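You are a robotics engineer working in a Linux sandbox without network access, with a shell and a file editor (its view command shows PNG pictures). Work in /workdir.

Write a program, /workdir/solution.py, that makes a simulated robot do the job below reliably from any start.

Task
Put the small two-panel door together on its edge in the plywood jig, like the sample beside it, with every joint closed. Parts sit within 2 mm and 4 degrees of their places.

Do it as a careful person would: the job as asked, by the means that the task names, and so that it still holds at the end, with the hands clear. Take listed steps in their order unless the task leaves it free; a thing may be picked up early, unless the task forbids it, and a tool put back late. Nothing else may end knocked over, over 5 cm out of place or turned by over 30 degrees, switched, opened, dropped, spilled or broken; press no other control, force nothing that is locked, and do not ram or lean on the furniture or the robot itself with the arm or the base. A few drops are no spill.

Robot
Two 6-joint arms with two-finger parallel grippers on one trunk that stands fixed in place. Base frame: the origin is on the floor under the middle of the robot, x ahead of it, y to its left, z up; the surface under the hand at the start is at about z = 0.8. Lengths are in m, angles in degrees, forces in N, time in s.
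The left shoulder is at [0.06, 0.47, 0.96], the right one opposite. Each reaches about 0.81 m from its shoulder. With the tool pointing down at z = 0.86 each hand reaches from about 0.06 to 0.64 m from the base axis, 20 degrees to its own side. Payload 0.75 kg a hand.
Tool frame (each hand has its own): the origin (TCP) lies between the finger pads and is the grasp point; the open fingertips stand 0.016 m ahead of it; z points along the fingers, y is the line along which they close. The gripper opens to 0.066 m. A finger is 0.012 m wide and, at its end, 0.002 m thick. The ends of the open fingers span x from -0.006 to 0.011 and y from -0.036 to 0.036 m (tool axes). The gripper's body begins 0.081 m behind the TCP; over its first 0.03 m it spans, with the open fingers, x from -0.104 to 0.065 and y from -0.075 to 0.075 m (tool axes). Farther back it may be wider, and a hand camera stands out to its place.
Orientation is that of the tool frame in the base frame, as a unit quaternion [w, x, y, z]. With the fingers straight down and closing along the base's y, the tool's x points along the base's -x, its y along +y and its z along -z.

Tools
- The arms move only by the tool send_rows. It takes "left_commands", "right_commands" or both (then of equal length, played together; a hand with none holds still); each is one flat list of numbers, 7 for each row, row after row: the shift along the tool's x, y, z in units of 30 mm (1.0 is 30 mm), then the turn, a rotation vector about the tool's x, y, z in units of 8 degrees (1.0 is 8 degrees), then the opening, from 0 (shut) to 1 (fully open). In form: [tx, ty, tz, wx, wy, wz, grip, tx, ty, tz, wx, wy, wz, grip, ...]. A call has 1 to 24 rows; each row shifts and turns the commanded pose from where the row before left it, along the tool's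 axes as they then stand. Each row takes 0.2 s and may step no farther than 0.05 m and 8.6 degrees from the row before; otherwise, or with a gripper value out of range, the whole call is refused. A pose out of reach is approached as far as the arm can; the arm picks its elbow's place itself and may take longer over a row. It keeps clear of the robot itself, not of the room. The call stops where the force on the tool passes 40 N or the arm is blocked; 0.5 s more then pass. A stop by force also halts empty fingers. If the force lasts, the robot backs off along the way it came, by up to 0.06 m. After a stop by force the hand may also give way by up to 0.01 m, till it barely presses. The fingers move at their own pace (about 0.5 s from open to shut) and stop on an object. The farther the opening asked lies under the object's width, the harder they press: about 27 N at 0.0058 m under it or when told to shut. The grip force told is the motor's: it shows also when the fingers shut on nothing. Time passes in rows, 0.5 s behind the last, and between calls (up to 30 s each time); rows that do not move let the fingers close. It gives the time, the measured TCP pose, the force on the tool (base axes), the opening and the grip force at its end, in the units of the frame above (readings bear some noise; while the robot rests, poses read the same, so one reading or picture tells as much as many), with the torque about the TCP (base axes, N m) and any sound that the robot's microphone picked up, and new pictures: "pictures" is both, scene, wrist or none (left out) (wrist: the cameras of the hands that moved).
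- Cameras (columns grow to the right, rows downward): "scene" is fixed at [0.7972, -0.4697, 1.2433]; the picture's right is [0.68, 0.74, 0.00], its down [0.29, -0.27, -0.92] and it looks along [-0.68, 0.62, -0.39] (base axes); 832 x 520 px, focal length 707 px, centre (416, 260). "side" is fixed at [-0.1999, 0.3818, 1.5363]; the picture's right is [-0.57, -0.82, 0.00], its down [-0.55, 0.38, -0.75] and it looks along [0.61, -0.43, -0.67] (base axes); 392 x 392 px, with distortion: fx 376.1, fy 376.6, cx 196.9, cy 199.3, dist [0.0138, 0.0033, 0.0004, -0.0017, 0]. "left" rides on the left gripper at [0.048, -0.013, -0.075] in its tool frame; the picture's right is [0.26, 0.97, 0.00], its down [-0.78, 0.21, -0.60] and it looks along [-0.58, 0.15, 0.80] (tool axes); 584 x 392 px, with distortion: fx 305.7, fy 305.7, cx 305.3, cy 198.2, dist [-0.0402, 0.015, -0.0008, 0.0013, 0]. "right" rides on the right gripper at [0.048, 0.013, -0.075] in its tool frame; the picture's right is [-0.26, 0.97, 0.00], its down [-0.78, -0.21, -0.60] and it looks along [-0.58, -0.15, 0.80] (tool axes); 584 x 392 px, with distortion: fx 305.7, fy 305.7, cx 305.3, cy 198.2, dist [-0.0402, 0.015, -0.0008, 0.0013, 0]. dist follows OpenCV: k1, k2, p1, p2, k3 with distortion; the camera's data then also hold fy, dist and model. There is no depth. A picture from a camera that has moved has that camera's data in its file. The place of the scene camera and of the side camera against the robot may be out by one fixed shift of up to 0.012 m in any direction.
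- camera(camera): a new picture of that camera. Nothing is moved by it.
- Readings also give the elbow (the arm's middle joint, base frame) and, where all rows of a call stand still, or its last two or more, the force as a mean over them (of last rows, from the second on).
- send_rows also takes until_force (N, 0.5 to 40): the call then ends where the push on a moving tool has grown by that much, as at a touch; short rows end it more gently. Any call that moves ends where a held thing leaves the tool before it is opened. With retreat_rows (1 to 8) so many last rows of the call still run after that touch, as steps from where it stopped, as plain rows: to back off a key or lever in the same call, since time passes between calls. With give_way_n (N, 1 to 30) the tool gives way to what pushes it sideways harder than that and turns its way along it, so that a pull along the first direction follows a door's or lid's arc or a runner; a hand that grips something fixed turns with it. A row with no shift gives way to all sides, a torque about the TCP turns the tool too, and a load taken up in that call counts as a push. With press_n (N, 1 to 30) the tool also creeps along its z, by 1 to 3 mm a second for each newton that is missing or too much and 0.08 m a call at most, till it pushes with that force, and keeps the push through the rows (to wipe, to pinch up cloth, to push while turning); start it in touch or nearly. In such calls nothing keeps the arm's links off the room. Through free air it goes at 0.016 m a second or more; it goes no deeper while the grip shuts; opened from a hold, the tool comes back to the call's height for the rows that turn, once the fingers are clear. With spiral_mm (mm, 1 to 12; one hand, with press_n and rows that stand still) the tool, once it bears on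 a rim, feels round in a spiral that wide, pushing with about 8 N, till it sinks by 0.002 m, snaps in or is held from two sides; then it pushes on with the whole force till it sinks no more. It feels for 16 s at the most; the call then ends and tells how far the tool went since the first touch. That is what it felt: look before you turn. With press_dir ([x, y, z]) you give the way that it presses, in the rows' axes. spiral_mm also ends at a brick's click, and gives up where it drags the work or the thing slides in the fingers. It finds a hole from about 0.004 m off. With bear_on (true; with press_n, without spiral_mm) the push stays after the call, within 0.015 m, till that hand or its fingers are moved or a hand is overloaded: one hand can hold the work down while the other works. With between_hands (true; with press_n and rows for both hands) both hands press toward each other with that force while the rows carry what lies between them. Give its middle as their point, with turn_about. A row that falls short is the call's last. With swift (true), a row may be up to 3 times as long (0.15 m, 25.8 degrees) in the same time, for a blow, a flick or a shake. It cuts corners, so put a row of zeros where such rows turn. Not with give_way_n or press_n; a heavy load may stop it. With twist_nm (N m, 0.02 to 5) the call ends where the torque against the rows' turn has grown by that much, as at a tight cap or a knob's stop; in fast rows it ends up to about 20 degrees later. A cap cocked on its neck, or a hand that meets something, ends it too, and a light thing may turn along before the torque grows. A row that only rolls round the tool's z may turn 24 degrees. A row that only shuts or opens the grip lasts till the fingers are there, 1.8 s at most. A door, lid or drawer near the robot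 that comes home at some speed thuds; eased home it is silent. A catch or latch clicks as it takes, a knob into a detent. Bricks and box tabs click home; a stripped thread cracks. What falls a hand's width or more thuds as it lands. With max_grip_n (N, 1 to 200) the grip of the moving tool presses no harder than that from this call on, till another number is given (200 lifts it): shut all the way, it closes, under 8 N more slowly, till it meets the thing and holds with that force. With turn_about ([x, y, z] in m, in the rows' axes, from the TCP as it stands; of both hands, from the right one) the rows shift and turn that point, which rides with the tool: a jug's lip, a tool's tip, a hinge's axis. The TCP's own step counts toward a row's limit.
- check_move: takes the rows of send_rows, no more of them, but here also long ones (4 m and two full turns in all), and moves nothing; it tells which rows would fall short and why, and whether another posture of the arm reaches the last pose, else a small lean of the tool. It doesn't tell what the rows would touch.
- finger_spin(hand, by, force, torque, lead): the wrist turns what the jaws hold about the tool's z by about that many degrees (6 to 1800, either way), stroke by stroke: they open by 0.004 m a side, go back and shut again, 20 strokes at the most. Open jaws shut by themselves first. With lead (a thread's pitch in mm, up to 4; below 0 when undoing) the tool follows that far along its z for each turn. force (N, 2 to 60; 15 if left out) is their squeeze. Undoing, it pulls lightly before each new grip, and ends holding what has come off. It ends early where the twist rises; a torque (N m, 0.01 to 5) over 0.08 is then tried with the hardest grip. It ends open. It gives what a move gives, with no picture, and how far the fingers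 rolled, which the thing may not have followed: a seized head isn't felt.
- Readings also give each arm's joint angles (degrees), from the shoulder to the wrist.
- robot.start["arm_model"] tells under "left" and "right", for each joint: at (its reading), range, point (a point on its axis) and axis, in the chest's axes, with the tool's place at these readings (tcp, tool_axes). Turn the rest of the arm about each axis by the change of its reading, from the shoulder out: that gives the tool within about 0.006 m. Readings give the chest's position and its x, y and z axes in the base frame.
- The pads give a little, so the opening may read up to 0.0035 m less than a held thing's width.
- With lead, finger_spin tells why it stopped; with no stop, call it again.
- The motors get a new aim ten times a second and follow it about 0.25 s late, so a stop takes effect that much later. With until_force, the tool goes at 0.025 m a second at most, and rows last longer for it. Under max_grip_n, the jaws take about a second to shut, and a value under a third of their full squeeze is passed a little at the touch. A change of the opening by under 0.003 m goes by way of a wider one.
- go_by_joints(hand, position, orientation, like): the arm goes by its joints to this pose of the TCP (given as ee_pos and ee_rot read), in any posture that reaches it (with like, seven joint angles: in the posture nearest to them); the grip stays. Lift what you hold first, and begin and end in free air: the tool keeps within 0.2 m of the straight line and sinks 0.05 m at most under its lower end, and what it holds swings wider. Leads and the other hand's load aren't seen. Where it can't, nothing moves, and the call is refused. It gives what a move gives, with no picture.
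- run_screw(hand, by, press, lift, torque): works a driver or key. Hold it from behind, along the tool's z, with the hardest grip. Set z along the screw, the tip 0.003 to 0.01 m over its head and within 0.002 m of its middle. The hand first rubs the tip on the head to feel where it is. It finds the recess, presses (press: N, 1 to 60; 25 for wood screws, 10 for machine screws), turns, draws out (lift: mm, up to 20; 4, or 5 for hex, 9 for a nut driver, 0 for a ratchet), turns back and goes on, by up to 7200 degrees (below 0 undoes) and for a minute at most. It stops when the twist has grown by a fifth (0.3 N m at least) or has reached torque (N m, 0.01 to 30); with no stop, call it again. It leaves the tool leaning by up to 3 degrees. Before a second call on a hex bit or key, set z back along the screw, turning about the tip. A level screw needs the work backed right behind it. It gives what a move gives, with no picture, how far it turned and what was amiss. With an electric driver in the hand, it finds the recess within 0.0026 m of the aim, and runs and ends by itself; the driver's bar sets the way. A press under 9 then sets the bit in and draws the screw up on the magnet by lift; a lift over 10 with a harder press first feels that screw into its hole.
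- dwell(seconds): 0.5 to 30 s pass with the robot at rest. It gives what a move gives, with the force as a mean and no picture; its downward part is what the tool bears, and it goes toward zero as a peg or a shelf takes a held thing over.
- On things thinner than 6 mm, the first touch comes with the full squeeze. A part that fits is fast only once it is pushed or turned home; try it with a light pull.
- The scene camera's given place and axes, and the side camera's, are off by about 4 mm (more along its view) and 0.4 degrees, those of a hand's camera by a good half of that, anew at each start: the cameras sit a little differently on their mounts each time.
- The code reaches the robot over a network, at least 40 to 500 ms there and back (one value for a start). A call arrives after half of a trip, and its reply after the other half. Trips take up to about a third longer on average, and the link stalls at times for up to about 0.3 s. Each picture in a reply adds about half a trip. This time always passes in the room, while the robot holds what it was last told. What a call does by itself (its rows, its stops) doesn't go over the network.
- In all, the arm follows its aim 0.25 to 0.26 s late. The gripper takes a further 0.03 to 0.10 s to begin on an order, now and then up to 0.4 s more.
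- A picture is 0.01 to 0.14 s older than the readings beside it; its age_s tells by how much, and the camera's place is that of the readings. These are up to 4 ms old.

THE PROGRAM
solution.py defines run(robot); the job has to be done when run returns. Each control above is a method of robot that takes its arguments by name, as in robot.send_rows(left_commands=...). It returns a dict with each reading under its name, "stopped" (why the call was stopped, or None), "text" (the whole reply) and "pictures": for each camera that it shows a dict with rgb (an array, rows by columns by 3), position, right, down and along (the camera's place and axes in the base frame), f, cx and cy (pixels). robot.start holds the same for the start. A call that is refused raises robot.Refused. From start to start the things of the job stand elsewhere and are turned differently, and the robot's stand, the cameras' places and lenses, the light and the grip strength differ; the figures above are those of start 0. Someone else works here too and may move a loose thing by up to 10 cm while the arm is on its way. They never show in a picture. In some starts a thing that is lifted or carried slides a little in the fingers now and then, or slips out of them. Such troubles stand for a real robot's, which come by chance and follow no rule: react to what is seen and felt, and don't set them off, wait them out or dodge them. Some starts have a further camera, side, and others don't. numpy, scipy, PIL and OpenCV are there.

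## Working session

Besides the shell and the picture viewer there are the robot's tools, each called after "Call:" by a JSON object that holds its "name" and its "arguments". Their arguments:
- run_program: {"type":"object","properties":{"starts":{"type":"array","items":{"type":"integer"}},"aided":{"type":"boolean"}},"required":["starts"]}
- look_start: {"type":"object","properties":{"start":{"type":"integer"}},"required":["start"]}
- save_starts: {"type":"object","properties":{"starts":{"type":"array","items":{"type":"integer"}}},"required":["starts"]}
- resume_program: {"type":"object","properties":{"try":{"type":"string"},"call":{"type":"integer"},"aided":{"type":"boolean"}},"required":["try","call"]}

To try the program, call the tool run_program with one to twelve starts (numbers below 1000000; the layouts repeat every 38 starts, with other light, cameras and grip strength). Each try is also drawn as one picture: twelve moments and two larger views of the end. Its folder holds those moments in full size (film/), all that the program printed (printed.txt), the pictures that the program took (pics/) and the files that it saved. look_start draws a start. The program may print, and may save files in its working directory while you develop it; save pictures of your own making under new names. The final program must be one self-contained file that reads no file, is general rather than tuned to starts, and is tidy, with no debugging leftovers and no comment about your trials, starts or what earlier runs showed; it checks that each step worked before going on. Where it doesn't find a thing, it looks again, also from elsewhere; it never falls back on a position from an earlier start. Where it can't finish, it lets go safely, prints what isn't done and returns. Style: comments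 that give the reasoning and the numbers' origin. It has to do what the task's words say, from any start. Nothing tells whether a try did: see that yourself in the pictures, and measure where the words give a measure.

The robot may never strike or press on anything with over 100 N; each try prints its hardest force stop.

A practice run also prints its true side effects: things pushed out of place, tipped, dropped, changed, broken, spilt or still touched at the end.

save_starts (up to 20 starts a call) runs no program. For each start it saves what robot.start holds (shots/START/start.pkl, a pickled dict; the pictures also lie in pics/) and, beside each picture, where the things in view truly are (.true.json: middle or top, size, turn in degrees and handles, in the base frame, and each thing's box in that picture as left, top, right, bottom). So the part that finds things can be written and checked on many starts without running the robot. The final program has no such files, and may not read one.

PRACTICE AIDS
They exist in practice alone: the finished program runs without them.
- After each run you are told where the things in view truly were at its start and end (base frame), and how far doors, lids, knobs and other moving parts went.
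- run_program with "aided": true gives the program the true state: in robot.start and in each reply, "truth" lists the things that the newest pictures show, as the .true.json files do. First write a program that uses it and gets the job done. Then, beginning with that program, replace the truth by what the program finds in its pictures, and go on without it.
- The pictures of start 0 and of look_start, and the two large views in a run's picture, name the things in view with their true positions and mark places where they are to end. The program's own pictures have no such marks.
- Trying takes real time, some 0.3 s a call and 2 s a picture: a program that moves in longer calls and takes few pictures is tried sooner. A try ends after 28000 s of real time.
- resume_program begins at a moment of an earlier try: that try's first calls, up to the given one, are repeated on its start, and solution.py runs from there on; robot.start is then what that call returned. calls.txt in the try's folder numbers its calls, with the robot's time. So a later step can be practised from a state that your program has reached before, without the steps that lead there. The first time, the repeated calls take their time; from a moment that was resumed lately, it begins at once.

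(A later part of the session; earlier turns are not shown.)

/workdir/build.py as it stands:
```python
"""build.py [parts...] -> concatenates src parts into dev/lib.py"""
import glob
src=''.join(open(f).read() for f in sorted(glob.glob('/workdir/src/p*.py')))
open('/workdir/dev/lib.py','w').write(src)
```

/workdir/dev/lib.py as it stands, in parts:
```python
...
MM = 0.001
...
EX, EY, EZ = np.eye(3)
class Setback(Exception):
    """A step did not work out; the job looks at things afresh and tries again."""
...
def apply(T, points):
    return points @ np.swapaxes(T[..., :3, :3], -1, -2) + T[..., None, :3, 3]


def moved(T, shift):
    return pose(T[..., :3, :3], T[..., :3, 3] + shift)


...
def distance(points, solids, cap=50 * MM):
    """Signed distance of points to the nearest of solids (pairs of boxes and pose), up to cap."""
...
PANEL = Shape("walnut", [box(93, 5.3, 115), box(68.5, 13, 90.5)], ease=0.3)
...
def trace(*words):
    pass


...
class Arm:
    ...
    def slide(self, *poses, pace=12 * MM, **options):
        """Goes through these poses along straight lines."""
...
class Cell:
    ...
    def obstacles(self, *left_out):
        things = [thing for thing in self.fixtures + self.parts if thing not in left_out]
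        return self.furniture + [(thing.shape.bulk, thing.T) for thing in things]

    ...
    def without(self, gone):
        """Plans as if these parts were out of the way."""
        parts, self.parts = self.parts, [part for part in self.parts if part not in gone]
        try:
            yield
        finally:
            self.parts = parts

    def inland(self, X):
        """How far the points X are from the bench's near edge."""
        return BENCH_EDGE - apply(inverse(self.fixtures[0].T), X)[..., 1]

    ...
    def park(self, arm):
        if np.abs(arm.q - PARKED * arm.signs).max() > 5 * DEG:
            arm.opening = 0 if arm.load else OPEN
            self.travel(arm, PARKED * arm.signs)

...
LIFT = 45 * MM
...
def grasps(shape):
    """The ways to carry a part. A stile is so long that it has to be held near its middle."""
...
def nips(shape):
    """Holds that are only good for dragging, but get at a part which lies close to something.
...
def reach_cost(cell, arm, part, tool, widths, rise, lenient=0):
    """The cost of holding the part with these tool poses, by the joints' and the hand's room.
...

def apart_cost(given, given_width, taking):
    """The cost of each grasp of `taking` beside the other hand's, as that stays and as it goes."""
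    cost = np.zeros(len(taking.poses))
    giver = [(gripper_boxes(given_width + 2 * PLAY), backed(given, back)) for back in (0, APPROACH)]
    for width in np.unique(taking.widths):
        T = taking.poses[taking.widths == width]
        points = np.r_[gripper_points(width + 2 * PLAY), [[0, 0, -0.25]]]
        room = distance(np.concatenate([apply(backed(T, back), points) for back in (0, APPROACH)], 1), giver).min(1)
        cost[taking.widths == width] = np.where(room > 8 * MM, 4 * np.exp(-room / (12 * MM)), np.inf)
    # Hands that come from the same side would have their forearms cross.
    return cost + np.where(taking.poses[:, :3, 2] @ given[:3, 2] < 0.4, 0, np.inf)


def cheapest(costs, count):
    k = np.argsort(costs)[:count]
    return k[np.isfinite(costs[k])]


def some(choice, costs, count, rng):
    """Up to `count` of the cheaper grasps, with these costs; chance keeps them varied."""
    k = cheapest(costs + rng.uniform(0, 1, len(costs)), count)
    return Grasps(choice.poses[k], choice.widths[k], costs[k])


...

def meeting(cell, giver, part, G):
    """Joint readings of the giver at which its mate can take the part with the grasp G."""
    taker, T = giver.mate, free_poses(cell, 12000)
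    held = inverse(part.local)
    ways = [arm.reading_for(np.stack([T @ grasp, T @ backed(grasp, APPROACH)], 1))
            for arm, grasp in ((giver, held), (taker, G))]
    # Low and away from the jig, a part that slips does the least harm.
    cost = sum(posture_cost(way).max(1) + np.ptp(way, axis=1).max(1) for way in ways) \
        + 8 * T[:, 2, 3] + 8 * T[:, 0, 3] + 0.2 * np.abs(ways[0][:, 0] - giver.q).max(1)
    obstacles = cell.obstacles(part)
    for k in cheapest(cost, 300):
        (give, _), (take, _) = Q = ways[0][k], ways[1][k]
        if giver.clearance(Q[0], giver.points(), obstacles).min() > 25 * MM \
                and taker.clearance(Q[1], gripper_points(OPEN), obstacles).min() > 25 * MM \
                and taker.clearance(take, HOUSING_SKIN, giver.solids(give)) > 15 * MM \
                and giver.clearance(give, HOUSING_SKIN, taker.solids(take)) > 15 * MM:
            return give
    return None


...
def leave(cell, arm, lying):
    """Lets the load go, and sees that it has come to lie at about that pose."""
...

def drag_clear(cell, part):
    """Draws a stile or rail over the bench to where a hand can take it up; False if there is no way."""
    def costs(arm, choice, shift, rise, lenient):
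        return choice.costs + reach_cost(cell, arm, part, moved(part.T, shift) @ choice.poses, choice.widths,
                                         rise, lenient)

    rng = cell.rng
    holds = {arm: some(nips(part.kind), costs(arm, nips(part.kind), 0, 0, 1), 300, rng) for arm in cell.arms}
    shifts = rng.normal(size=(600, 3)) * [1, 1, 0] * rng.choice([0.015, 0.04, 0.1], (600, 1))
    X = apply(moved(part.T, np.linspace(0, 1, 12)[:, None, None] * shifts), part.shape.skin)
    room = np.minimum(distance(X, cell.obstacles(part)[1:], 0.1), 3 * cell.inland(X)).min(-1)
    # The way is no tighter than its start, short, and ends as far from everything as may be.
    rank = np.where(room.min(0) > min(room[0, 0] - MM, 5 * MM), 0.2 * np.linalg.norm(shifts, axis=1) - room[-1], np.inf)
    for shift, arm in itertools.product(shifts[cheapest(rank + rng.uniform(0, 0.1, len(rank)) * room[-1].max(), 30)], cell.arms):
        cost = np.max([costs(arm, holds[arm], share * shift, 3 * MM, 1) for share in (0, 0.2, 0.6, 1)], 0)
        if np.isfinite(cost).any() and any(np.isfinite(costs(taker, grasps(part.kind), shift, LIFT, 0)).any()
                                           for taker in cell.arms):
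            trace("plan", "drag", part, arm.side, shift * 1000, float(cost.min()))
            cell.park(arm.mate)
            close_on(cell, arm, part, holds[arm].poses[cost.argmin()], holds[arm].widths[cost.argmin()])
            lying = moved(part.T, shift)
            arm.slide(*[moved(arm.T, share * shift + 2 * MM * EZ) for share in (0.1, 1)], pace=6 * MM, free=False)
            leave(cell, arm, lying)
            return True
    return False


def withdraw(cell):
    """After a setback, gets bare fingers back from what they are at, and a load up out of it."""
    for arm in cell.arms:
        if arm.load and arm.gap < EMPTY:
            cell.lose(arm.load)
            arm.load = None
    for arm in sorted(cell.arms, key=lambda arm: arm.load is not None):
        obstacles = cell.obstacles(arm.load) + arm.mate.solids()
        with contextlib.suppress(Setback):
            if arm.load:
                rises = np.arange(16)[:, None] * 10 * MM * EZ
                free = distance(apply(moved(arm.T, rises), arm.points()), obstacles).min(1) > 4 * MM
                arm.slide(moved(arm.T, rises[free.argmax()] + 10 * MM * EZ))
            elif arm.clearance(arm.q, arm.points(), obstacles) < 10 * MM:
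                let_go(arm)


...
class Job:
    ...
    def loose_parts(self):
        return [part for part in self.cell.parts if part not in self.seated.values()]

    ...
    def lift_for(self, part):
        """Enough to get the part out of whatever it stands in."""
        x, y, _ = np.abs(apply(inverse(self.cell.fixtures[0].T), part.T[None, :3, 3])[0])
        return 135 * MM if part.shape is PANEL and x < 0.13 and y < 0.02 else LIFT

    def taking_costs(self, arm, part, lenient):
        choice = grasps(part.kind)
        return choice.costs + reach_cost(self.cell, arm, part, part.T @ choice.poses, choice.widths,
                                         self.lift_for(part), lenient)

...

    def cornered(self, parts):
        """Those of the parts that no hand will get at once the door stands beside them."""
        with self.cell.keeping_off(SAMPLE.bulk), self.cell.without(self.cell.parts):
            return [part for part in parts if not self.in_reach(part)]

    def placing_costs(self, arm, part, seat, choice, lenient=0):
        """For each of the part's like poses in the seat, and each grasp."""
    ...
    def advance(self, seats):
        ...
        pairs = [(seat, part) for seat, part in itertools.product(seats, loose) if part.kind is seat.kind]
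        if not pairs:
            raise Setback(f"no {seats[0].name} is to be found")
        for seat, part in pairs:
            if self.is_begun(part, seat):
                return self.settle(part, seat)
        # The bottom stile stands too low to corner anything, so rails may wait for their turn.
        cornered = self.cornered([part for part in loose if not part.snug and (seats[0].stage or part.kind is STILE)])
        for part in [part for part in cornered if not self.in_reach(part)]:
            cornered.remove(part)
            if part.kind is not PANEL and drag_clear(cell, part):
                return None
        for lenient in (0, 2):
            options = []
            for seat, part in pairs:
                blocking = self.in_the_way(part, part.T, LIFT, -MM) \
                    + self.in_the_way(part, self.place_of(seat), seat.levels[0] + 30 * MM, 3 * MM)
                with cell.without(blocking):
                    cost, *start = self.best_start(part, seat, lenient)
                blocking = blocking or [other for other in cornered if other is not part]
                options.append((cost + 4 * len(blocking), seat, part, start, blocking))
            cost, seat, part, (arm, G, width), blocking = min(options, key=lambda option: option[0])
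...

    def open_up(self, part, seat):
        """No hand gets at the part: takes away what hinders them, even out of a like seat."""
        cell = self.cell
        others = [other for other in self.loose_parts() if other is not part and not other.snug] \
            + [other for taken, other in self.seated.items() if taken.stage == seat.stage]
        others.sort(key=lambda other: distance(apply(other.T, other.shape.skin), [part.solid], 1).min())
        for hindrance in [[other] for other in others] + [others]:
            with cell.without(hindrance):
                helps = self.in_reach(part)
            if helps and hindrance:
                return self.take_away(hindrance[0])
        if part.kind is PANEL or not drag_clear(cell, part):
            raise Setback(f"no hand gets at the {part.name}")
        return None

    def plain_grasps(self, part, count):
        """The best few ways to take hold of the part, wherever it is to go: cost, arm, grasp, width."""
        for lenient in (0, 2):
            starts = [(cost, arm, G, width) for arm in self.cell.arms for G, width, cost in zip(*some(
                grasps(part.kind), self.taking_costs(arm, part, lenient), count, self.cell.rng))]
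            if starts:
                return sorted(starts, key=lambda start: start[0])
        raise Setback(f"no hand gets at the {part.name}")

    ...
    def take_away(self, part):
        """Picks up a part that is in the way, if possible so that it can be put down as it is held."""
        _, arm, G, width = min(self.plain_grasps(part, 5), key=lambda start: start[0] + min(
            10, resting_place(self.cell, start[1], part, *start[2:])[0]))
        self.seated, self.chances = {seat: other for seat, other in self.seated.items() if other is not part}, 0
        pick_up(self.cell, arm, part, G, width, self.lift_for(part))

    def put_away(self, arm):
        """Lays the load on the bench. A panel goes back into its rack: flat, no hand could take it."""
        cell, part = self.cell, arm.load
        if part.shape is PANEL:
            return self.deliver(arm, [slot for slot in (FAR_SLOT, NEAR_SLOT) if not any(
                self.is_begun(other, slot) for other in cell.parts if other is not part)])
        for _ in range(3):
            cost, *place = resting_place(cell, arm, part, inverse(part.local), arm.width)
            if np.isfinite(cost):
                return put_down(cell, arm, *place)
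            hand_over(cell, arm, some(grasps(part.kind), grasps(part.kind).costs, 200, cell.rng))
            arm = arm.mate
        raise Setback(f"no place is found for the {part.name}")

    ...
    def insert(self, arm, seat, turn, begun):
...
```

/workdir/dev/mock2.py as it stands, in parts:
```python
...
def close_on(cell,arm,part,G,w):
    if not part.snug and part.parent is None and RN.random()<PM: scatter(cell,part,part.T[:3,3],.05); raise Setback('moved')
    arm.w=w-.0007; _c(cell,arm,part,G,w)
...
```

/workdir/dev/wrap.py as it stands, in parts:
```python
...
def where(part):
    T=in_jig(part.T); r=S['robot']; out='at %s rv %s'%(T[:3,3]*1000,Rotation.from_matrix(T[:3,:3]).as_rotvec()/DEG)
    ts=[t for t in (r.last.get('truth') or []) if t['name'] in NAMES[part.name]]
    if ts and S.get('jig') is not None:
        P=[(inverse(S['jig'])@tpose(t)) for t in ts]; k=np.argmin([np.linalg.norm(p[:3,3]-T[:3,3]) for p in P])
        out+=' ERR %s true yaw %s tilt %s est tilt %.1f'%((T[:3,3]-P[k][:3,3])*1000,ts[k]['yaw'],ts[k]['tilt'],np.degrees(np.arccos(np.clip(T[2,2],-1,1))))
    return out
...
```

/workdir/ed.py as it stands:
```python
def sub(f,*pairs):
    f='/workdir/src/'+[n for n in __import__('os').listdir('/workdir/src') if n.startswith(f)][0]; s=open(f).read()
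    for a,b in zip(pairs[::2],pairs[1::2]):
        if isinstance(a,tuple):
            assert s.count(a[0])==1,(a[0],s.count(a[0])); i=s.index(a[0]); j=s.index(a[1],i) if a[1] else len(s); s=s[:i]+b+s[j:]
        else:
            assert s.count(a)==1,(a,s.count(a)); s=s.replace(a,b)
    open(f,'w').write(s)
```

```bash
cd /workdir/dev; cat /tmp/m_a.txt /tmp/m_b.txt | awk '/^start/{p=($3=="FAILED")} p' | awk '!s[$0]++' | grep -vE "SETBACK (dropped|moved)|plan.* [0-9.]+ (left|right) \[\]" | cut -c1-140
```

```text
start 100 FAILED calls 191 t 565 cpu 46 picks 29 drags 2 drops 5 setbacks 13
   DROP rail36 [27. 95. 17.] [-0.62  0.79  0.  ]
   DROP rail36 [ -6. -57.   9.] [-1.    0.01  0.  ]
   plan drag rail36 left [10.12  3.87  0.  ] 6.12
   DROP stile39 [-47.  59.   9.] [1.   0.04 0.  ]
   plan drag stile39 right [-54.9   32.06   0.  ] 4.89
   DROP stile39 [15. 97.  9.] [1.   0.09 0.  ]
   DROP stile39 [-18. -66.   9.] [ 1.   -0.09  0.  ]
   plan top stile stile39 inf None [] []
   SETBACK no hand gets at the stile
start 103 FAILED calls 149 t 432 cpu 106 picks 29 drags 0 drops 3 setbacks 13
   DROP rail36 [-5. 65.  9.] [-0.98  0.2   0.  ]
   DROP rail35 [-48. 105.  17.] [-0.91 -0.4   0.  ]
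   DROP stile39 [  3. -57.  17.] [-1.   -0.09  0.  ]
start 105 FAILED calls 73 t 211 cpu 35 picks 26 drags 0 drops 3 setbacks 13
   DROP rail36 [-173.  133.   17.] [-0.31 -0.95  0.  ]
   DROP rail34 [-108.   99.    9.] [0.95 0.32 0.  ]
   DROP rail34 [ 74. -73.   9.] [-0.99 -0.12  0.  ]
   plan left rail rail34 inf None [] []
   SETBACK no hand gets at the rail
start 106 FAILED calls 30 t 97 cpu 14 picks 22 drags 0 drops 4 setbacks 13
   DROP stile33 [-0. 70.  9.] [-1.   -0.02  0.  ]
   DROP stile33 [12. 77.  9.] [-1.    0.07  0.  ]
   DROP stile33 [ 42. 101.   9.] [-0.99 -0.14  0.  ]
   DROP stile39 [124. 153.   9.] [-0.99 -0.17  0.  ]
   plan bottom stile stile33 inf None [] []
start 109 FAILED calls 181 t 524 cpu 42 picks 28 drags 1 drops 5 setbacks 13
   plan drag stile33 left [-18.54  -1.75   0.  ] 2.67
   DROP rail34 [-178.   56.    9.] [-0.01  1.    0.  ]
   DROP rail35 [-147.  101.   17.] [-0.35  0.94  0.  ]
   DROP rail34 [-187.  -10.   17.] [-0.09 -1.    0.  ]
   DROP rail34 [-168.   41.    9.] [-0.29 -0.96  0.  ]
   DROP stile39 [ -9. -62.   9.] [-1. -0.  0.]
start 111 FAILED calls 54 t 137 cpu 5 picks 3 drags 1 drops 1 setbacks 13
   DROP stile33 [ 13. -73.   9.] [1.   0.06 0.  ]
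   plan drag stile33 left [-4.16  3.06 -0.  ] 8.00
   plan bottom stile stile39 8.73 right [stile33] [stile33]
   SETBACK the hands find no way to pass the stile
start 117 FAILED calls 201 t 610 cpu 50 picks 25 drags 0 drops 7 setbacks 13
start 137 FAILED calls 153 t 424 cpu 62 picks 31 drags 1 drops 2 setbacks 13
```

```bash
cd /workdir/dev; (timeout 500 python mock2.py 106 111 105 -d0.2 -m0.15 -v > /tmp/m_a.txt 2>&1 &); timeout 500 python mock2.py 117 137 -d0.2 -m0.15 -v > /tmp/m_b.txt 2>&1; cat /tmp/m_a.txt /tmp/m_b.txt | uniq | cut -c1-130 | awk '!s[$0]++'; sed -i 's/\[:26\]/[-60:]/' mock2.py
```

```text
start 106 FAILED calls 30 t 97 cpu 18 picks 22 drags 0 drops 4 setbacks 13
   plan bottom stile stile33 0.62 left [] [stile33]
   deliver left [bottom stile] [3.15 0.22]
   DROP stile33 [-0. 70.  9.] [-1.   -0.02  0.  ]
   SETBACK dropped
   plan bottom stile stile33 6.09 left [] [stile33]
   deliver left [bottom stile] [inf inf]
   deliver right [bottom stile] [ inf 0.35]
   DROP stile33 [12. 77.  9.] [-1.    0.07  0.  ]
   plan bottom stile stile33 5.63 left [] [stile33]
   DROP stile33 [ 42. 101.   9.] [-0.99 -0.14  0.  ]
   SETBACK moved
   plan bottom stile stile39 4.78 left [] []
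   DROP stile39 [124. 153.   9.] [-0.99 -0.17  0.  ]
   plan bottom stile stile33 inf None [] []
   SETBACK no hand gets at the stile
start 111 FAILED calls 54 t 137 cpu 6 picks 3 drags 1 drops 1 setbacks 13
   plan bottom stile stile33 1.20 left [] [stile33]
   deliver left [bottom stile] [0.22 0.28]
   DROP stile33 [ 13. -73.   9.] [1.   0.06 0.  ]
   plan drag stile33 left [-4.16  3.06 -0.  ] 8.00
   plan bottom stile stile39 8.73 right [stile33] [stile33]
   SETBACK the hands find no way to pass the stile
start 105 FAILED calls 73 t 211 cpu 40 picks 26 drags 0 drops 3 setbacks 13
   plan bottom stile stile33 0.90 right [] [stile33]
   deliver right [bottom stile] [ inf 0.41]
   plan cross rail rail36 1.54 right [] []
   DROP rail36 [-173.  133.   17.] [-0.31 -0.95  0.  ]
   plan cross rail rail36 0.97 right [] []
   deliver right [cross rail] [ inf  inf  inf 0.43]
   plan right rail rail35 1.58 right [] []
   deliver right [left rail right rail] [ inf  inf 0.66  inf]
   plan left rail rail34 3.92 right [] []
   DROP rail34 [-108.   99.    9.] [0.95 0.32 0.  ]
   plan left rail rail34 4.64 right [] []
   deliver right [left rail] [inf inf]
   deliver left [left rail] [0.07  inf]
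   DROP rail34 [ 74. -73.   9.] [-0.99 -0.12  0.  ]
   plan left rail rail34 inf None [] []
   SETBACK no hand gets at the rail
start 117 FAILED calls 201 t 610 cpu 56 picks 25 drags 0 drops 7 setbacks 13
   plan bottom stile stile33 0.49 right [] [stile33]
   deliver right [bottom stile] [0.16 0.25]
   DROP stile33 [51. 80.  9.] [ 0.98 -0.22  0.  ]
   plan bottom stile stile39 4.70 left [] []
   deliver right [bottom stile] [0.26 0.13]
   DROP stile39 [ 25. -56.   9.] [-1. -0.  0.]
   plan bottom stile stile33 5.75 right [] []
   deliver right [bottom stile] [inf inf]
   DROP stile33 [  1. 138.   9.] [ 1. -0.  0.]
   plan bottom stile stile33 5.60 left [] []
   deliver right [bottom stile] [0.29  inf]
   plan right rail rail35 1.32 right [] []
   deliver right [left rail right rail] [ inf  inf 0.73  inf]
   DROP rail35 [-115.  118.    9.] [ 0.24 -0.97  0.  ]
   plan cross rail rail36 1.45 right [] []
   deliver right [cross rail] [0.84  inf  inf  inf]
   plan right rail rail35 1.82 right [] []
   deliver right [left rail right rail] [ inf  inf  inf 1.29]
   plan left rail rail34 4.76 right [] []
   deliver right [left rail] [ inf 1.26]
start 137 FAILED calls 153 t 424 cpu 66 picks 31 drags 1 drops 2 setbacks 13
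   plan drag stile33 left [-22.69 -10.57  -0.  ] 4.73
   plan bottom stile stile33 0.70 left [] [stile33]
   deliver left [bottom stile] [ inf 0.33]
   plan cross rail rail36 0.80 right [] []
   deliver right [cross rail] [0.26  inf  inf  inf]
   plan right rail rail35 1.28 right [] []
   deliver right [left rail right rail] [ inf  inf 0.57  inf]
   plan left rail rail34 7.91 right [] []
   DROP rail34 [-29.  87.   9.] [ 0.99 -0.13  0.  ]
   plan left rail rail34 5.97 left [] []
   deliver left [left rail] [0.91  inf]
   plan left panel panel37 0.95 left [] []
   deliver left [left panel right panel] [ inf  inf  inf 0.45  inf  inf  inf  inf]
   plan right panel panel38 4.31 left [] []
   deliver left [right panel] [inf inf inf inf]
   deliver right [right panel] [ inf  inf 0.52  inf]
   plan top stile stile39 0.49 left [] []
   deliver left [top stile] [ inf 0.22]
   DROP stile39 [-25. -76.   9.] [-1.    0.03  0.  ]
   plan top stile stile39 inf None [] []
```

```bash
cd /workdir; cat > /tmp/e5.py <<'E'
import sys; sys.path.insert(0,'/workdir')
from ed import sub
sub('p9',('def drag_clear','def withdraw'),'''def drag(cell, arm, part, G, width, shift):
    trace("plan", "drag", part, arm.side, shift * 1000)
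    cell.park(arm.mate)
    close_on(cell, arm, part, G, width)
    lying = moved(part.T, shift)
    arm.slide(*[moved(arm.T, share * shift + 2 * MM * EZ) for share in (0.1, 1)], pace=6 * MM, free=False)
    leave(cell, arm, lying)


''')
sub('p8','def apart_cost(','''def holding_costs(cell, arm, part, choice, rise, lenient, shift=0):
    """The cost of each of these grasps where the part lies, or would lie after that shift."""
    return choice.costs + reach_cost(cell, arm, part, moved(part.T, shift) @ choice.poses, choice.widths, rise, lenient)


def in_reach(cell, part, lenient=0, shift=0):
    return any(np.isfinite(holding_costs(cell, arm, part, grasps(part.kind), LIFT, lenient, shift)).any()
               for arm in cell.arms)


def apart_cost(''','def meeting(','''def drag_plan(cell, part):
    """How to draw a stile or rail that no hand can take up to where one can, else None."""
    if part.kind is PANEL or in_reach(cell, part):
        return None
    choice, rng = nips(part.kind), cell.rng
    # A finger whose back grazes something just wedges the part aside.
    holds = {arm: some(choice, holding_costs(cell, arm, part, choice, 0, 3), 300, rng) for arm in cell.arms}
    shifts = rng.normal(size=(600, 3)) * [1, 1, 0] * rng.choice([0.015, 0.04, 0.1], (600, 1))
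    X = apply(moved(part.T, np.linspace(0, 1, 12)[:, None, None] * shifts), part.shape.skin)
    room = np.minimum(distance(X, cell.obstacles(part)[1:], 0.1), 3 * cell.inland(X)).min(-1)
    # The way is no tighter than its start, short, and ends as far from everything as may be.
    rank = 0.2 * np.linalg.norm(shifts, axis=1) - room[-1] + rng.uniform(0, 0.1, len(shifts)) * room[-1].max()
    shifts = shifts[cheapest(np.where(room.min(0) > min(room[0, 0] - MM, 5 * MM), rank, np.inf), 25)]
    for lenient in (0,) if in_reach(cell, part, 2) else (0, 2):
        for shift, (arm, hold) in itertools.product(shifts, holds.items()):
            cost = np.max([holding_costs(cell, arm, part, hold, 2 * MM, 3, share * shift) for share in (0, 0.2, 0.6, 1)], 0)
            if np.isfinite(cost).any() and in_reach(cell, part, lenient, shift):
                return arm, part, hold.poses[cost.argmin()], hold.widths[cost.argmin()], shift
    return None


def meeting(''')
sub('pa',('    def taking_costs(self','    def cornered('),'''    def taking_costs(self, arm, part, lenient):
        return holding_costs(self.cell, arm, part, grasps(part.kind), self.lift_for(part), lenient)

''','if not self.in_reach(part)]\n\n','if not in_reach(self.cell, part)]\n\n',
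('        for part in [part for part in cornered if not','        for lenient in (0, 2):\n            options'),
'''        for part in cornered:
            if plan := drag_plan(cell, part):
                return drag(cell, *plan)
        cornered = [part for part in cornered if in_reach(cell, part, 2)]
''',
('    def open_up(self','    def plain_grasps'),'''    def open_up(self, part, seat):
        """No hand gets at the part: moves it, or what hinders the hands, even out of a like seat."""
        cell = self.cell
        if plan := drag_plan(cell, part):
            return drag(cell, *plan)
        others = [other for other in self.loose_parts() if other is not part and not other.snug] \\
            + [other for taken, other in self.seated.items() if taken.stage == seat.stage]
        others.sort(key=lambda other: distance(apply(other.T, other.shape.skin), [part.solid], 1).min())
        for count in range(1, len(others) + 1):
            with cell.without(others[:count]):
                helps = in_reach(cell, part, 2) or drag_plan(cell, part)
            if helps:
                return self.take_away(others[count - 1])
        raise Setback(f"no hand gets at the {part.name}")

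''','''        """Picks up a part that is in the way, if possible so that it can be put down as it is held."""
''','''        """Picks up a part that is in the way, if possible so that it can be put down as it is held."""
        if plan := drag_plan(self.cell, part):
            return drag(self.cell, *plan)
''','some(grasps(part.kind), grasps(part.kind).costs, 200, cell.rng))','grasps(part.kind))')
E
python /tmp/e5.py; python build.py; cd dev;  (timeout 550 python mock2.py 106 111 105 28 -d0.2 -m0.15 > /tmp/m_a.txt 2>&1 &); timeout 550 python mock2.py 117 23 31 33 -d0.2 -m0.15 > /tmp/m_b.txt 2>&1; sleep 20;  cat /tmp/m_a.txt /tmp/m_b.txt | uniq | cut -c1-130 | awk '!s[$0]++'
```

```text
start 106 OK calls 227 t 660 cpu 41 picks 19 drags 1 drops 9 setbacks 9
start 111 OK calls 244 t 714 cpu 35 picks 14 drags 1 drops 5 setbacks 5
start 105 FAILED calls 73 t 211 cpu 51 picks 26 drags 0 drops 3 setbacks 13
start 117 FAILED calls 176 t 510 cpu 38 picks 28 drags 2 drops 5 setbacks 13
   plan bottom stile stile33 0.49 right [] [stile33]
   DROP stile33 [51. 80.  9.] [ 0.98 -0.22  0.  ]
   SETBACK dropped
   plan bottom stile stile39 4.70 left [] []
   DROP stile39 [ 25. -56.   9.] [-1. -0.  0.]
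   plan drag stile39 right [ 12.07 -18.02  -0.  ]
   plan bottom stile stile39 8.20 right [] [stile39]
   DROP stile39 [-23. -62.   9.] [-1.   -0.06  0.  ]
   SETBACK moved
   plan drag stile39 right [6.69 4.33 0.  ]
   DROP stile39 [ -10. -790.    9.] [-1.   -0.03  0.  ]
   plan bottom stile stile33 5.78 right [] []
   plan right rail rail35 1.37 right [] []
   DROP rail35 [-176.   42.   17.] [-0. -1.  0.]
   plan left rail rail35 1.21 right [] []
   plan cross rail rail36 1.45 right [] []
   plan right rail rail34 2.25 right [] []
   plan right panel panel37 1.22 right [] []
   plan left panel panel38 2.14 left [] []
   plan top stile stile39 inf None [] []
   SETBACK no hand gets at the stile
start 23 OK calls 218 t 607 cpu 34 picks 14 drags 3 drops 4 setbacks 4
start 31 OK calls 216 t 624 cpu 33 picks 12 drags 1 drops 4 setbacks 4
start 33 OK calls 154 t 427 cpu 18 picks 8 drags 1 drops 0 setbacks 0
```

```bash
cd /workdir && ls && cat solution.py | head -30 && cat dev_solution.py && wc -l src/*.py && ls runs | tail -15
```

```text
__pycache__
build.py
crop.py
dev
dev_solution.py
ed.py
finalize.py
lg.sh
mont.py
pics
runs
shots
solution.py
solution_fallback1.py
src
src_bak_0300
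src_bak_0440
src_bak_0515
start0
v
import sys; sys.path.insert(0,'/workdir/dev')
import wrap
def run(robot):
    if wrap.start_number()>=64: wrap.far_first()
    wrap.run(robot,1700)
import sys; sys.path.insert(0,'/workdir/dev')
import wrap
def run(robot): wrap.run(robot,1700)
   253 src/p1_geometry.py
    90 src/p2_body.py
   349 src/p3_belief.py
   193 src/p4_arm.py
   210 src/p5_cell.py
   106 src/p6_survey.py
   184 src/p7_detect.py
   223 src/p8_grasp.py
   319 src/p9_hands.py
   378 src/pa_job.py
  2305 total
020_start61
021_start62
021_start63
022_start50
022_start53
022_start57
022_start60
022_start61
022_start64
022_start65
022_start66
022_start67
022_start68
022_start69
022_start70
```

```bash
cd /workdir && cat src/p1_geometry.py src/p2_body.py
```

```text
"""Puts the small two-panel door together on its edge in the plywood jig.

The order follows from the joints: the bottom stile into the jig, the three rails into its
mortises, the two panels down the rails' grooves, and the top stile onto the tenons.

The joints have half a millimetre of play, while the arms' readings are out by millimetres and
degrees. So the known shapes of the fixtures and parts are fitted to the edges in every picture,
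and one Kalman filter keeps the poses of all things, cameras and arms consistent with them.
Each step is checked by the fingers' gap, the arm's height and new pictures. When a check fails,
the robot frees its hands, looks the bench over again and goes on from what it finds there.
"""

import collections
import contextlib
import functools
import itertools

import cv2
import numpy as np
from scipy.spatial.transform import Rotation

MM = 0.001
DEG = np.pi / 180
BENCH = 0.8
EX, EY, EZ = np.eye(3)


class Setback(Exception):
    """A step did not work out; the job looks at things afresh and tries again."""


# --------------------------------------------------------------------------------------
# Poses (4 x 4 matrices; most helpers also take stacks of them)
# --------------------------------------------------------------------------------------

def unit(v):
    return v / np.maximum(np.linalg.norm(v, axis=-1, keepdims=True), 1e-12)


def skew(v):
    return np.cross(np.eye(3), np.asarray(v, float)[..., None, :])


def rot(vector):
    angle = np.linalg.norm(vector, axis=-1)[..., None, None]
    k = skew(unit(np.asarray(vector, float)))
    return np.eye(3) + np.sin(angle) * k + (1 - np.cos(angle)) * (k @ k)


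def pose(R=np.eye(3), p=(0, 0, 0)):
    T = np.zeros(np.broadcast_shapes(np.shape(R)[:-2], np.shape(p)[:-1]) + (4, 4))
    T[..., :3, :3], T[..., :3, 3], T[..., 3, 3] = R, p, 1
    return T


def inverse(T):
    back = np.swapaxes(T[..., :3, :3], -1, -2)
    return pose(back, -(back @ T[..., :3, 3:])[..., 0])


def apply(T, points):
    return points @ np.swapaxes(T[..., :3, :3], -1, -2) + T[..., None, :3, 3]


def moved(T, shift):
    return pose(T[..., :3, :3], T[..., :3, 3] + shift)


def backed(T, length):
    return moved(T, -length * T[..., :3, 2])


def nudge(T, step):
    """Shifts T by step[:3] and turns it about its own origin by step[3:]."""
    return pose(rot(step[..., 3:]) @ T[..., :3, :3], T[..., :3, 3] + step[..., :3])


def step_to(T, goal):
    """The step that nudges T onto goal."""
    turn = Rotation.from_matrix(goal[:3, :3] @ T[:3, :3].T).as_rotvec()
    return np.r_[goal[:3, 3] - T[:3, 3], turn]


def lever(arm):
    """How a point at `arm` from a frame's origin shifts with that frame's step (3 x 6)."""
    return np.concatenate([np.broadcast_to(np.eye(3), np.shape(arm) + (3,)), -skew(arm)], -1)


def spread(mm, degrees):
    return np.r_[np.ones(3) * mm * MM, np.ones(3) * degrees * DEG]


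def box(x, y, z):
    """Low and high corner in metres from three sizes (centred) or ranges in millimetres."""
    return np.array([(-v / 2, v / 2) if np.isscalar(v) else v for v in (x, y, z)], float).T * MM


def skin(boxes, pitch):
    """Points on the faces of boxes, at most `pitch` apart."""
    points = []
    for low, high in boxes:
        axes = [np.linspace(a, b, int(np.ceil((b - a) / pitch)) + 1) for a, b in zip(low, high)]
        grid = np.stack(np.meshgrid(*axes), -1).reshape(-1, 3)
        points.append(grid[((grid == low) | (grid == high)).any(1)])
    return np.concatenate(points)


def distance(points, solids, cap=50 * MM):
    """Signed distance of points to the nearest of solids (pairs of boxes and pose), up to cap."""
    flat = np.float32(points).reshape(-1, 3).T.copy()
    nearest = np.full(flat.shape[1], cap, np.float32)
    for boxes, T in solids:
        low, high = boxes[:, 0].min(0), boxes[:, 1].max(0)
        middle, reach = T[:3, :3] @ (high + low) / 2 + T[:3, 3], np.abs(T[:3, :3]) @ (high - low) / 2
        k = np.flatnonzero((np.abs(flat - np.float32(middle)[:, None])
                            < np.float32(reach + cap)[:, None]).all(0))
        local = np.float32(T[:3, :3].T) @ (flat[:, k] - np.float32(T[:3, 3:]))
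        for low, high in np.float32(boxes) if len(k) else ():
            out = np.maximum(low[:, None] - local, local - high[:, None])
            gap = np.sqrt((np.maximum(out, 0) ** 2).sum(0)) + np.minimum(out.max(0), 0)
            nearest[k] = np.minimum(nearest[k], gap)
    return nearest.reshape(np.shape(points)[:-1])


def grown(solids, margin):
    return [(boxes + [[-margin], [margin]], T) for boxes, T in solids]


def cast(eye, rays, solids):
    """For rays eye + t * ray: the t at which each first meets a solid, and which one."""
    depth, which = np.full(len(rays), np.inf), np.full(len(rays), -1)

    def entry(origin, slope, low, high):
        a, b = (low - origin)[:, None] * slope, (high - origin)[:, None] * slope
        near, far = np.minimum(a, b).max(0), np.maximum(a, b).min(0)
        return np.where((near < far) & (near > 0), near, np.inf)

    for n, (boxes, T) in enumerate(solids):
        origin, slope = (eye - T[:3, 3]) @ T[:3, :3], 1 / (T[:3, :3].T @ rays.T + 1e-12)
        low, high = boxes[:, 0].min(0), boxes[:, 1].max(0)
        within = ((low < origin) & (origin < high)).all()
        k = np.flatnonzero(within | (entry(origin, slope, low, high) < depth))
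        if len(k):
            t = np.min([entry(origin, slope[:, k], *b) for b in boxes], 0)
            nearer = t < depth[k]
            depth[k[nearer]], which[k[nearer]] = t[nearer], n
    return depth, which


def in_sight(eye, X, solids):
    return (cast(eye, X.reshape(-1, 3) - eye, solids)[0] > 1).reshape(X.shape[:-1])


# --------------------------------------------------------------------------------------
# The shapes of the parts and fixtures
# --------------------------------------------------------------------------------------

class Shape:
    """Boxes minus holes, with sample points every 1.5 mm along all outer edges.

    Rounded edges show `ease` mm inside the sharp ones.
    """

    def __init__(self, wood, solids, holes=(), ease=0.0):
        self.wood, self.ease, self.bulk = wood, ease * MM, np.array(solids)
        # The share of its edges that a true fit finds at the least; those of walnut are faint.
        self.least = 0.55 if wood == "walnut" else 0.7
        self.half = np.abs(self.bulk).max((0, 1))
        self.skin = skin(solids, 12 * MM)
        self.corners = skin(solids, 1.0)
        self.core = skin(self.bulk + [[2 * MM], [-2 * MM]], 30 * MM)
        cuts = [np.unique(np.round([b[:, k] for b in [*solids, *holes]], 7)) for k in range(3)]
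        cells = np.stack(np.meshgrid(*[(c[1:] + c[:-1]) / 2 for c in cuts], indexing="ij"), -1)
        full = np.zeros(cells.shape[:3], bool)
        for group, value in ((solids, True), (holes, False)):
            for low, high in group:
                full[((cells > low) & (cells < high)).all(-1)] = value
        self.boxes = np.array(list(self._merge(cuts, full)))
        rows = np.array(list(self._edges(cuts, full)))
        points, self.along, self.face_a, self.face_b = np.split(rows[:, :12], 4, 1)
        self.points = points - self.ease * (self.face_a + self.face_b)
        self.edge, self.rank = rows[:, 12:14].T.astype(int)
        self.to_corner = rows[:, 14]
        # A few points on every edge, for trying many poses at once.
        count = np.bincount(self.edge)[self.edge]
        few = (self.rank % 16 == 8) | ((self.rank == 0) & (count >= 8) & (count <= 18))
        self.frame = self.points[few], self.along[few], (self.face_a[few], self.face_b[few])

    @staticmethod
    def _merge(cuts, full):
        """Covers the full cells with few boxes, each grown as far as it goes."""
        todo = full.copy()
        while todo.any():
            low = np.argwhere(todo)[0]
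            high = low + 1
            for k, (end, way) in itertools.product(range(3), ((high, 1), (low, -1))):
                while low[k] >= 0 and high[k] <= full.shape[k] \
                        and full[tuple(map(slice, low, high))].all():
                    end[k] += way
                end[k] -= way
            todo[tuple(map(slice, low, high))] = False
            yield [[cuts[k][end[k]] for k in range(3)] for end in (low, high)]

    @staticmethod
    def _edges(cuts, full):
        """An outer edge runs where just one of the four cells round a grid line is full."""
        axes, padded, number = np.eye(3), np.pad(full, 1), 0
        for k, a, b in ((0, 1, 2), (1, 2, 0), (2, 0, 1)):
            for i, j, c in itertools.product(range(len(cuts[a])), range(len(cuts[b])), range(4)):
                four = padded.transpose(a, b, k)[i:i + 2, j:j + 2].reshape(4, -1)
                ends = np.flatnonzero(np.diff(np.int8(four[c] & (four.sum(0) == 1))))
                for start, stop in cuts[k][ends].reshape(-1, 2):
                    count, number = int((stop - start) / (1.5 * MM)), number + 1
                    for n in range(count):
                        s = (stop - start) * (n + 0.5) / count
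                        point = axes[a] * cuts[a][i] + axes[b] * cuts[b][j] + axes[k] * (start + s)
                        yield [*point, *axes[k], *axes[a] * (1 - 2 * (c // 2)),
                               *axes[b] * (1 - 2 * (c % 2)), number, n - count // 2,
                               min(s, stop - start - s)]


# Sizes in mm, measured from the hand cameras' pictures to about 0.2 mm. Every part's axes
# are those it has in the door: x along the stiles, y through the door, z up. The grooves
# are 6.4 wide for tenons and panel tongues of about 5.3, which leaves half a millimetre a side.
GROOVE = 6.4
STILE = Shape("maple", [box(260, 18, 35)],
              [box(244.4, GROOVE, (9.3, 17.5))]
              + [box(x, GROOVE, (-2.5, 17.5)) for x in ((-122.2, -102.8), 18.6, (102.8, 122.2))])
END_RAIL = Shape("maple", [box(35, 18, 100), box(18.4, 5.2, 138)],
                 [box((9.2, 17.5), GROOVE, 100)], ease=0.35)
CROSS_RAIL = Shape("maple", [box(34, 18, 100), box(17.6, 5.2, 138)],
                   [box(x, GROOVE, 100) for x in ((8.8, 17), (-17, -8.8))], ease=0.35)
PANEL = Shape("walnut", [box(93, 5.3, 115), box(68.5, 13, 90.5)], ease=0.3)
JIG = Shape("ply", [box(296, 67.4, (0, 27.6))], [box(261.6, 20, (12, 27.6))], ease=0.15)
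PANEL_RACK = Shape("ply", [box(125, 100, (0, 35.8))],
                   [box(96.3, y, (4, 35.8)) for y in ((-35.2, -20.8), (20.8, 35.2))], ease=0.15)
RAIL_RACK = Shape("ply", [box(170, 60, (0, 23.8))],
                  [box((x - 3.8, x + 3.8), 21, (4, 23.8)) for x in (-58, 0, 58)], ease=0.15)
SAMPLE = Shape("maple", [box(260, 18, (12, 182))],
               [box(x, y, (47, 147)) for x in ((-95, -17), (17, 95)) for y in ((-9, -3), (3, 9))],
               ease=0.1)
# Until it is seen where their grooves are, parts are fitted without them.
STILE_BLANK = Shape("maple", STILE.bulk)
RAIL_BLANK = Shape("maple", (END_RAIL.bulk + CROSS_RAIL.bulk) / 2, ease=0.35)

# The turns that leave a cube, and those that leave a part, looking the same.
CUBE = Rotation.create_group("O").as_matrix()
HALF_TURNS = pose(rot(np.pi * np.eye(4, 3, -1)))
SYMMETRIES = {STILE: HALF_TURNS[[0, 3]], END_RAIL: HALF_TURNS[:2], CROSS_RAIL: HALF_TURNS, PANEL: HALF_TURNS}


def trace(*words):
    pass


# --------------------------------------------------------------------------------------
# The arm's kinematics and outline
# --------------------------------------------------------------------------------------

# From robot.start["arm_model"]: upper arm (with its crank), forearm, wrist centre to TCP.
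# Both arms are described with the right one's joint signs, from the shoulder.
UPPER, CRANK, FOREARM, HAND = 0.30585, 11.227 * DEG, 0.3, 0.2
TOOL_AT_ZERO = rot(90 * DEG * EY)
# Joint ranges less a margin; the elbow stays bent and the wrist off its singular straight.
JOINT_RANGE = np.array([[-165, -90, 26, -165, 14, -168], [165, 66, 168, 165, 121, 168]]) * DEG


def links(q):
    """Elbow, wrist centre, tool pose and joint axes for joint angles q (..., 6)."""
    def turn(axis, angle):
        return rot(angle[..., None] * axis)

    waist = turn(EZ, q[..., 0])
    elbow = (waist @ turn(EY, q[..., 1] + CRANK))[..., 2] * UPPER
    forearm = waist @ turn(EY, q[..., 1] + q[..., 2] - 90 * DEG)
    wrist = elbow + forearm[..., 0] * FOREARM
    hand = forearm @ turn(EX, q[..., 3]) @ turn(EY, q[..., 4])
    tool = pose(hand @ turn(EX, q[..., 5]) @ TOOL_AT_ZERO, wrist + hand[..., 0] * HAND)
    axes = [waist[..., 2], waist[..., 1], waist[..., 1], forearm[..., 0], hand[..., 1], hand[..., 0]]
    return elbow, wrist, tool, axes


def forward(q):
    return links(q)[2]


def jacobian(q):
    elbow, wrist, tool, axes = links(q)
    arms = tool[:3, 3] - np.array([0 * elbow, 0 * elbow, elbow, wrist, wrist, wrist])
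    return np.c_[np.cross(axes, arms), axes].T


def joints_for(T):
    """Joint angles for tool poses; beyond its reach the arm comes out straight."""
    wrist = T[..., :3, 3] - T[..., :3, 2] * HAND
    waist, out = np.arctan2(wrist[..., 1], wrist[..., 0]), np.hypot(wrist[..., 0], wrist[..., 1])
    cosine = ((wrist * wrist).sum(-1) - UPPER ** 2 - FOREARM ** 2) / (2 * UPPER * FOREARM)
    bend = np.arccos(np.clip(cosine, -1, 1))
    lean = np.arctan2(out, wrist[..., 2]) \
        - np.arctan2(FOREARM * np.sin(bend), UPPER + FOREARM * np.cos(bend))
    forearm = rot(waist[..., None] * EZ) @ rot((lean + bend - 90 * DEG)[..., None] * EY)
    M = np.swapaxes(forearm, -1, -2) @ T[..., :3, :3] @ TOOL_AT_ZERO.T
    return np.stack([waist, lean - CRANK, bend + CRANK, np.arctan2(M[..., 1, 0], -M[..., 2, 0]),
                     np.arccos(np.clip(M[..., 0, 0], -1, 1)),
                     np.arctan2(M[..., 0, 1], M[..., 0, 2])], -1)


def leeway(q):
    """How far the joints are from their ranges' ends, and the wrist from its singular place over the waist."""
    out = UPPER * np.sin(q[..., 1] + CRANK) + FOREARM * np.sin(q[..., 1] + q[..., 2])
    return np.minimum(np.minimum(q - JOINT_RANGE[0], JOINT_RANGE[1] - q).min(-1), (out - 70 * MM) / UPPER)


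OPEN = 66 * MM
# The gripper's outline in tool axes (mm), from the task's figures and side-on pictures of it.
# A finger's cross-sections: z, x from and to, and y from and to beyond half the opening.
FINGER = np.array([[16, -3, 8, 0, 2.5], [11, -5, 10, 0.4, 4.5], [5, -7, 12, 0.9, 7],
                   [-3, -10, 15, 1.5, 10], [-13, -14, 18, 2.3, 14], [-27, -20, 24, 3.4, 20],
                   [-44, -28, 30, 4.8, 26], [-58, -24, 24, 6, 27], [-75, -21, 21, 6, 27]]) * MM
# The fingers' rail, the motor, the housing on -x, the hand camera on +x and the wrist.
HOUSING = np.array([box((-37, 21), 152, (-98, -74)), box((-39, 20), 64, (-145, -98)),
                    box((-113, -39), 54, (-138, -92)), box((21, 65), 50, (-94, -70)),
                    box(60, 60, (-200, -145))])
HOUSING_SKIN = skin(HOUSING, 26 * MM)
LINK_RADIUS = 42 * MM


def finger_points(gap):
    return np.array([(x, side * (gap / 2 + y), z) for z, x0, x1, y0, y1 in FINGER
                     for x in (x0, (x0 + x1) / 2, x1) for y in (y0, y1) for side in (1, -1)])


def gripper_points(gap):
    return np.r_[finger_points(gap), HOUSING_SKIN]


def gripper_boxes(gap):
    boxes = list(HOUSING)
    for (a, b), side in itertools.product(zip(FINGER, FINGER[1:]), (1, -1)):
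        _, x0, x1, y0, y1 = (a + b) / 2
        inner, outer = side * (gap / 2 + y0), side * (gap / 2 + y1)
        boxes.append([[x0, min(inner, outer), b[0]], [x1, max(inner, outer), a[0]]])
    return np.array(boxes)
```

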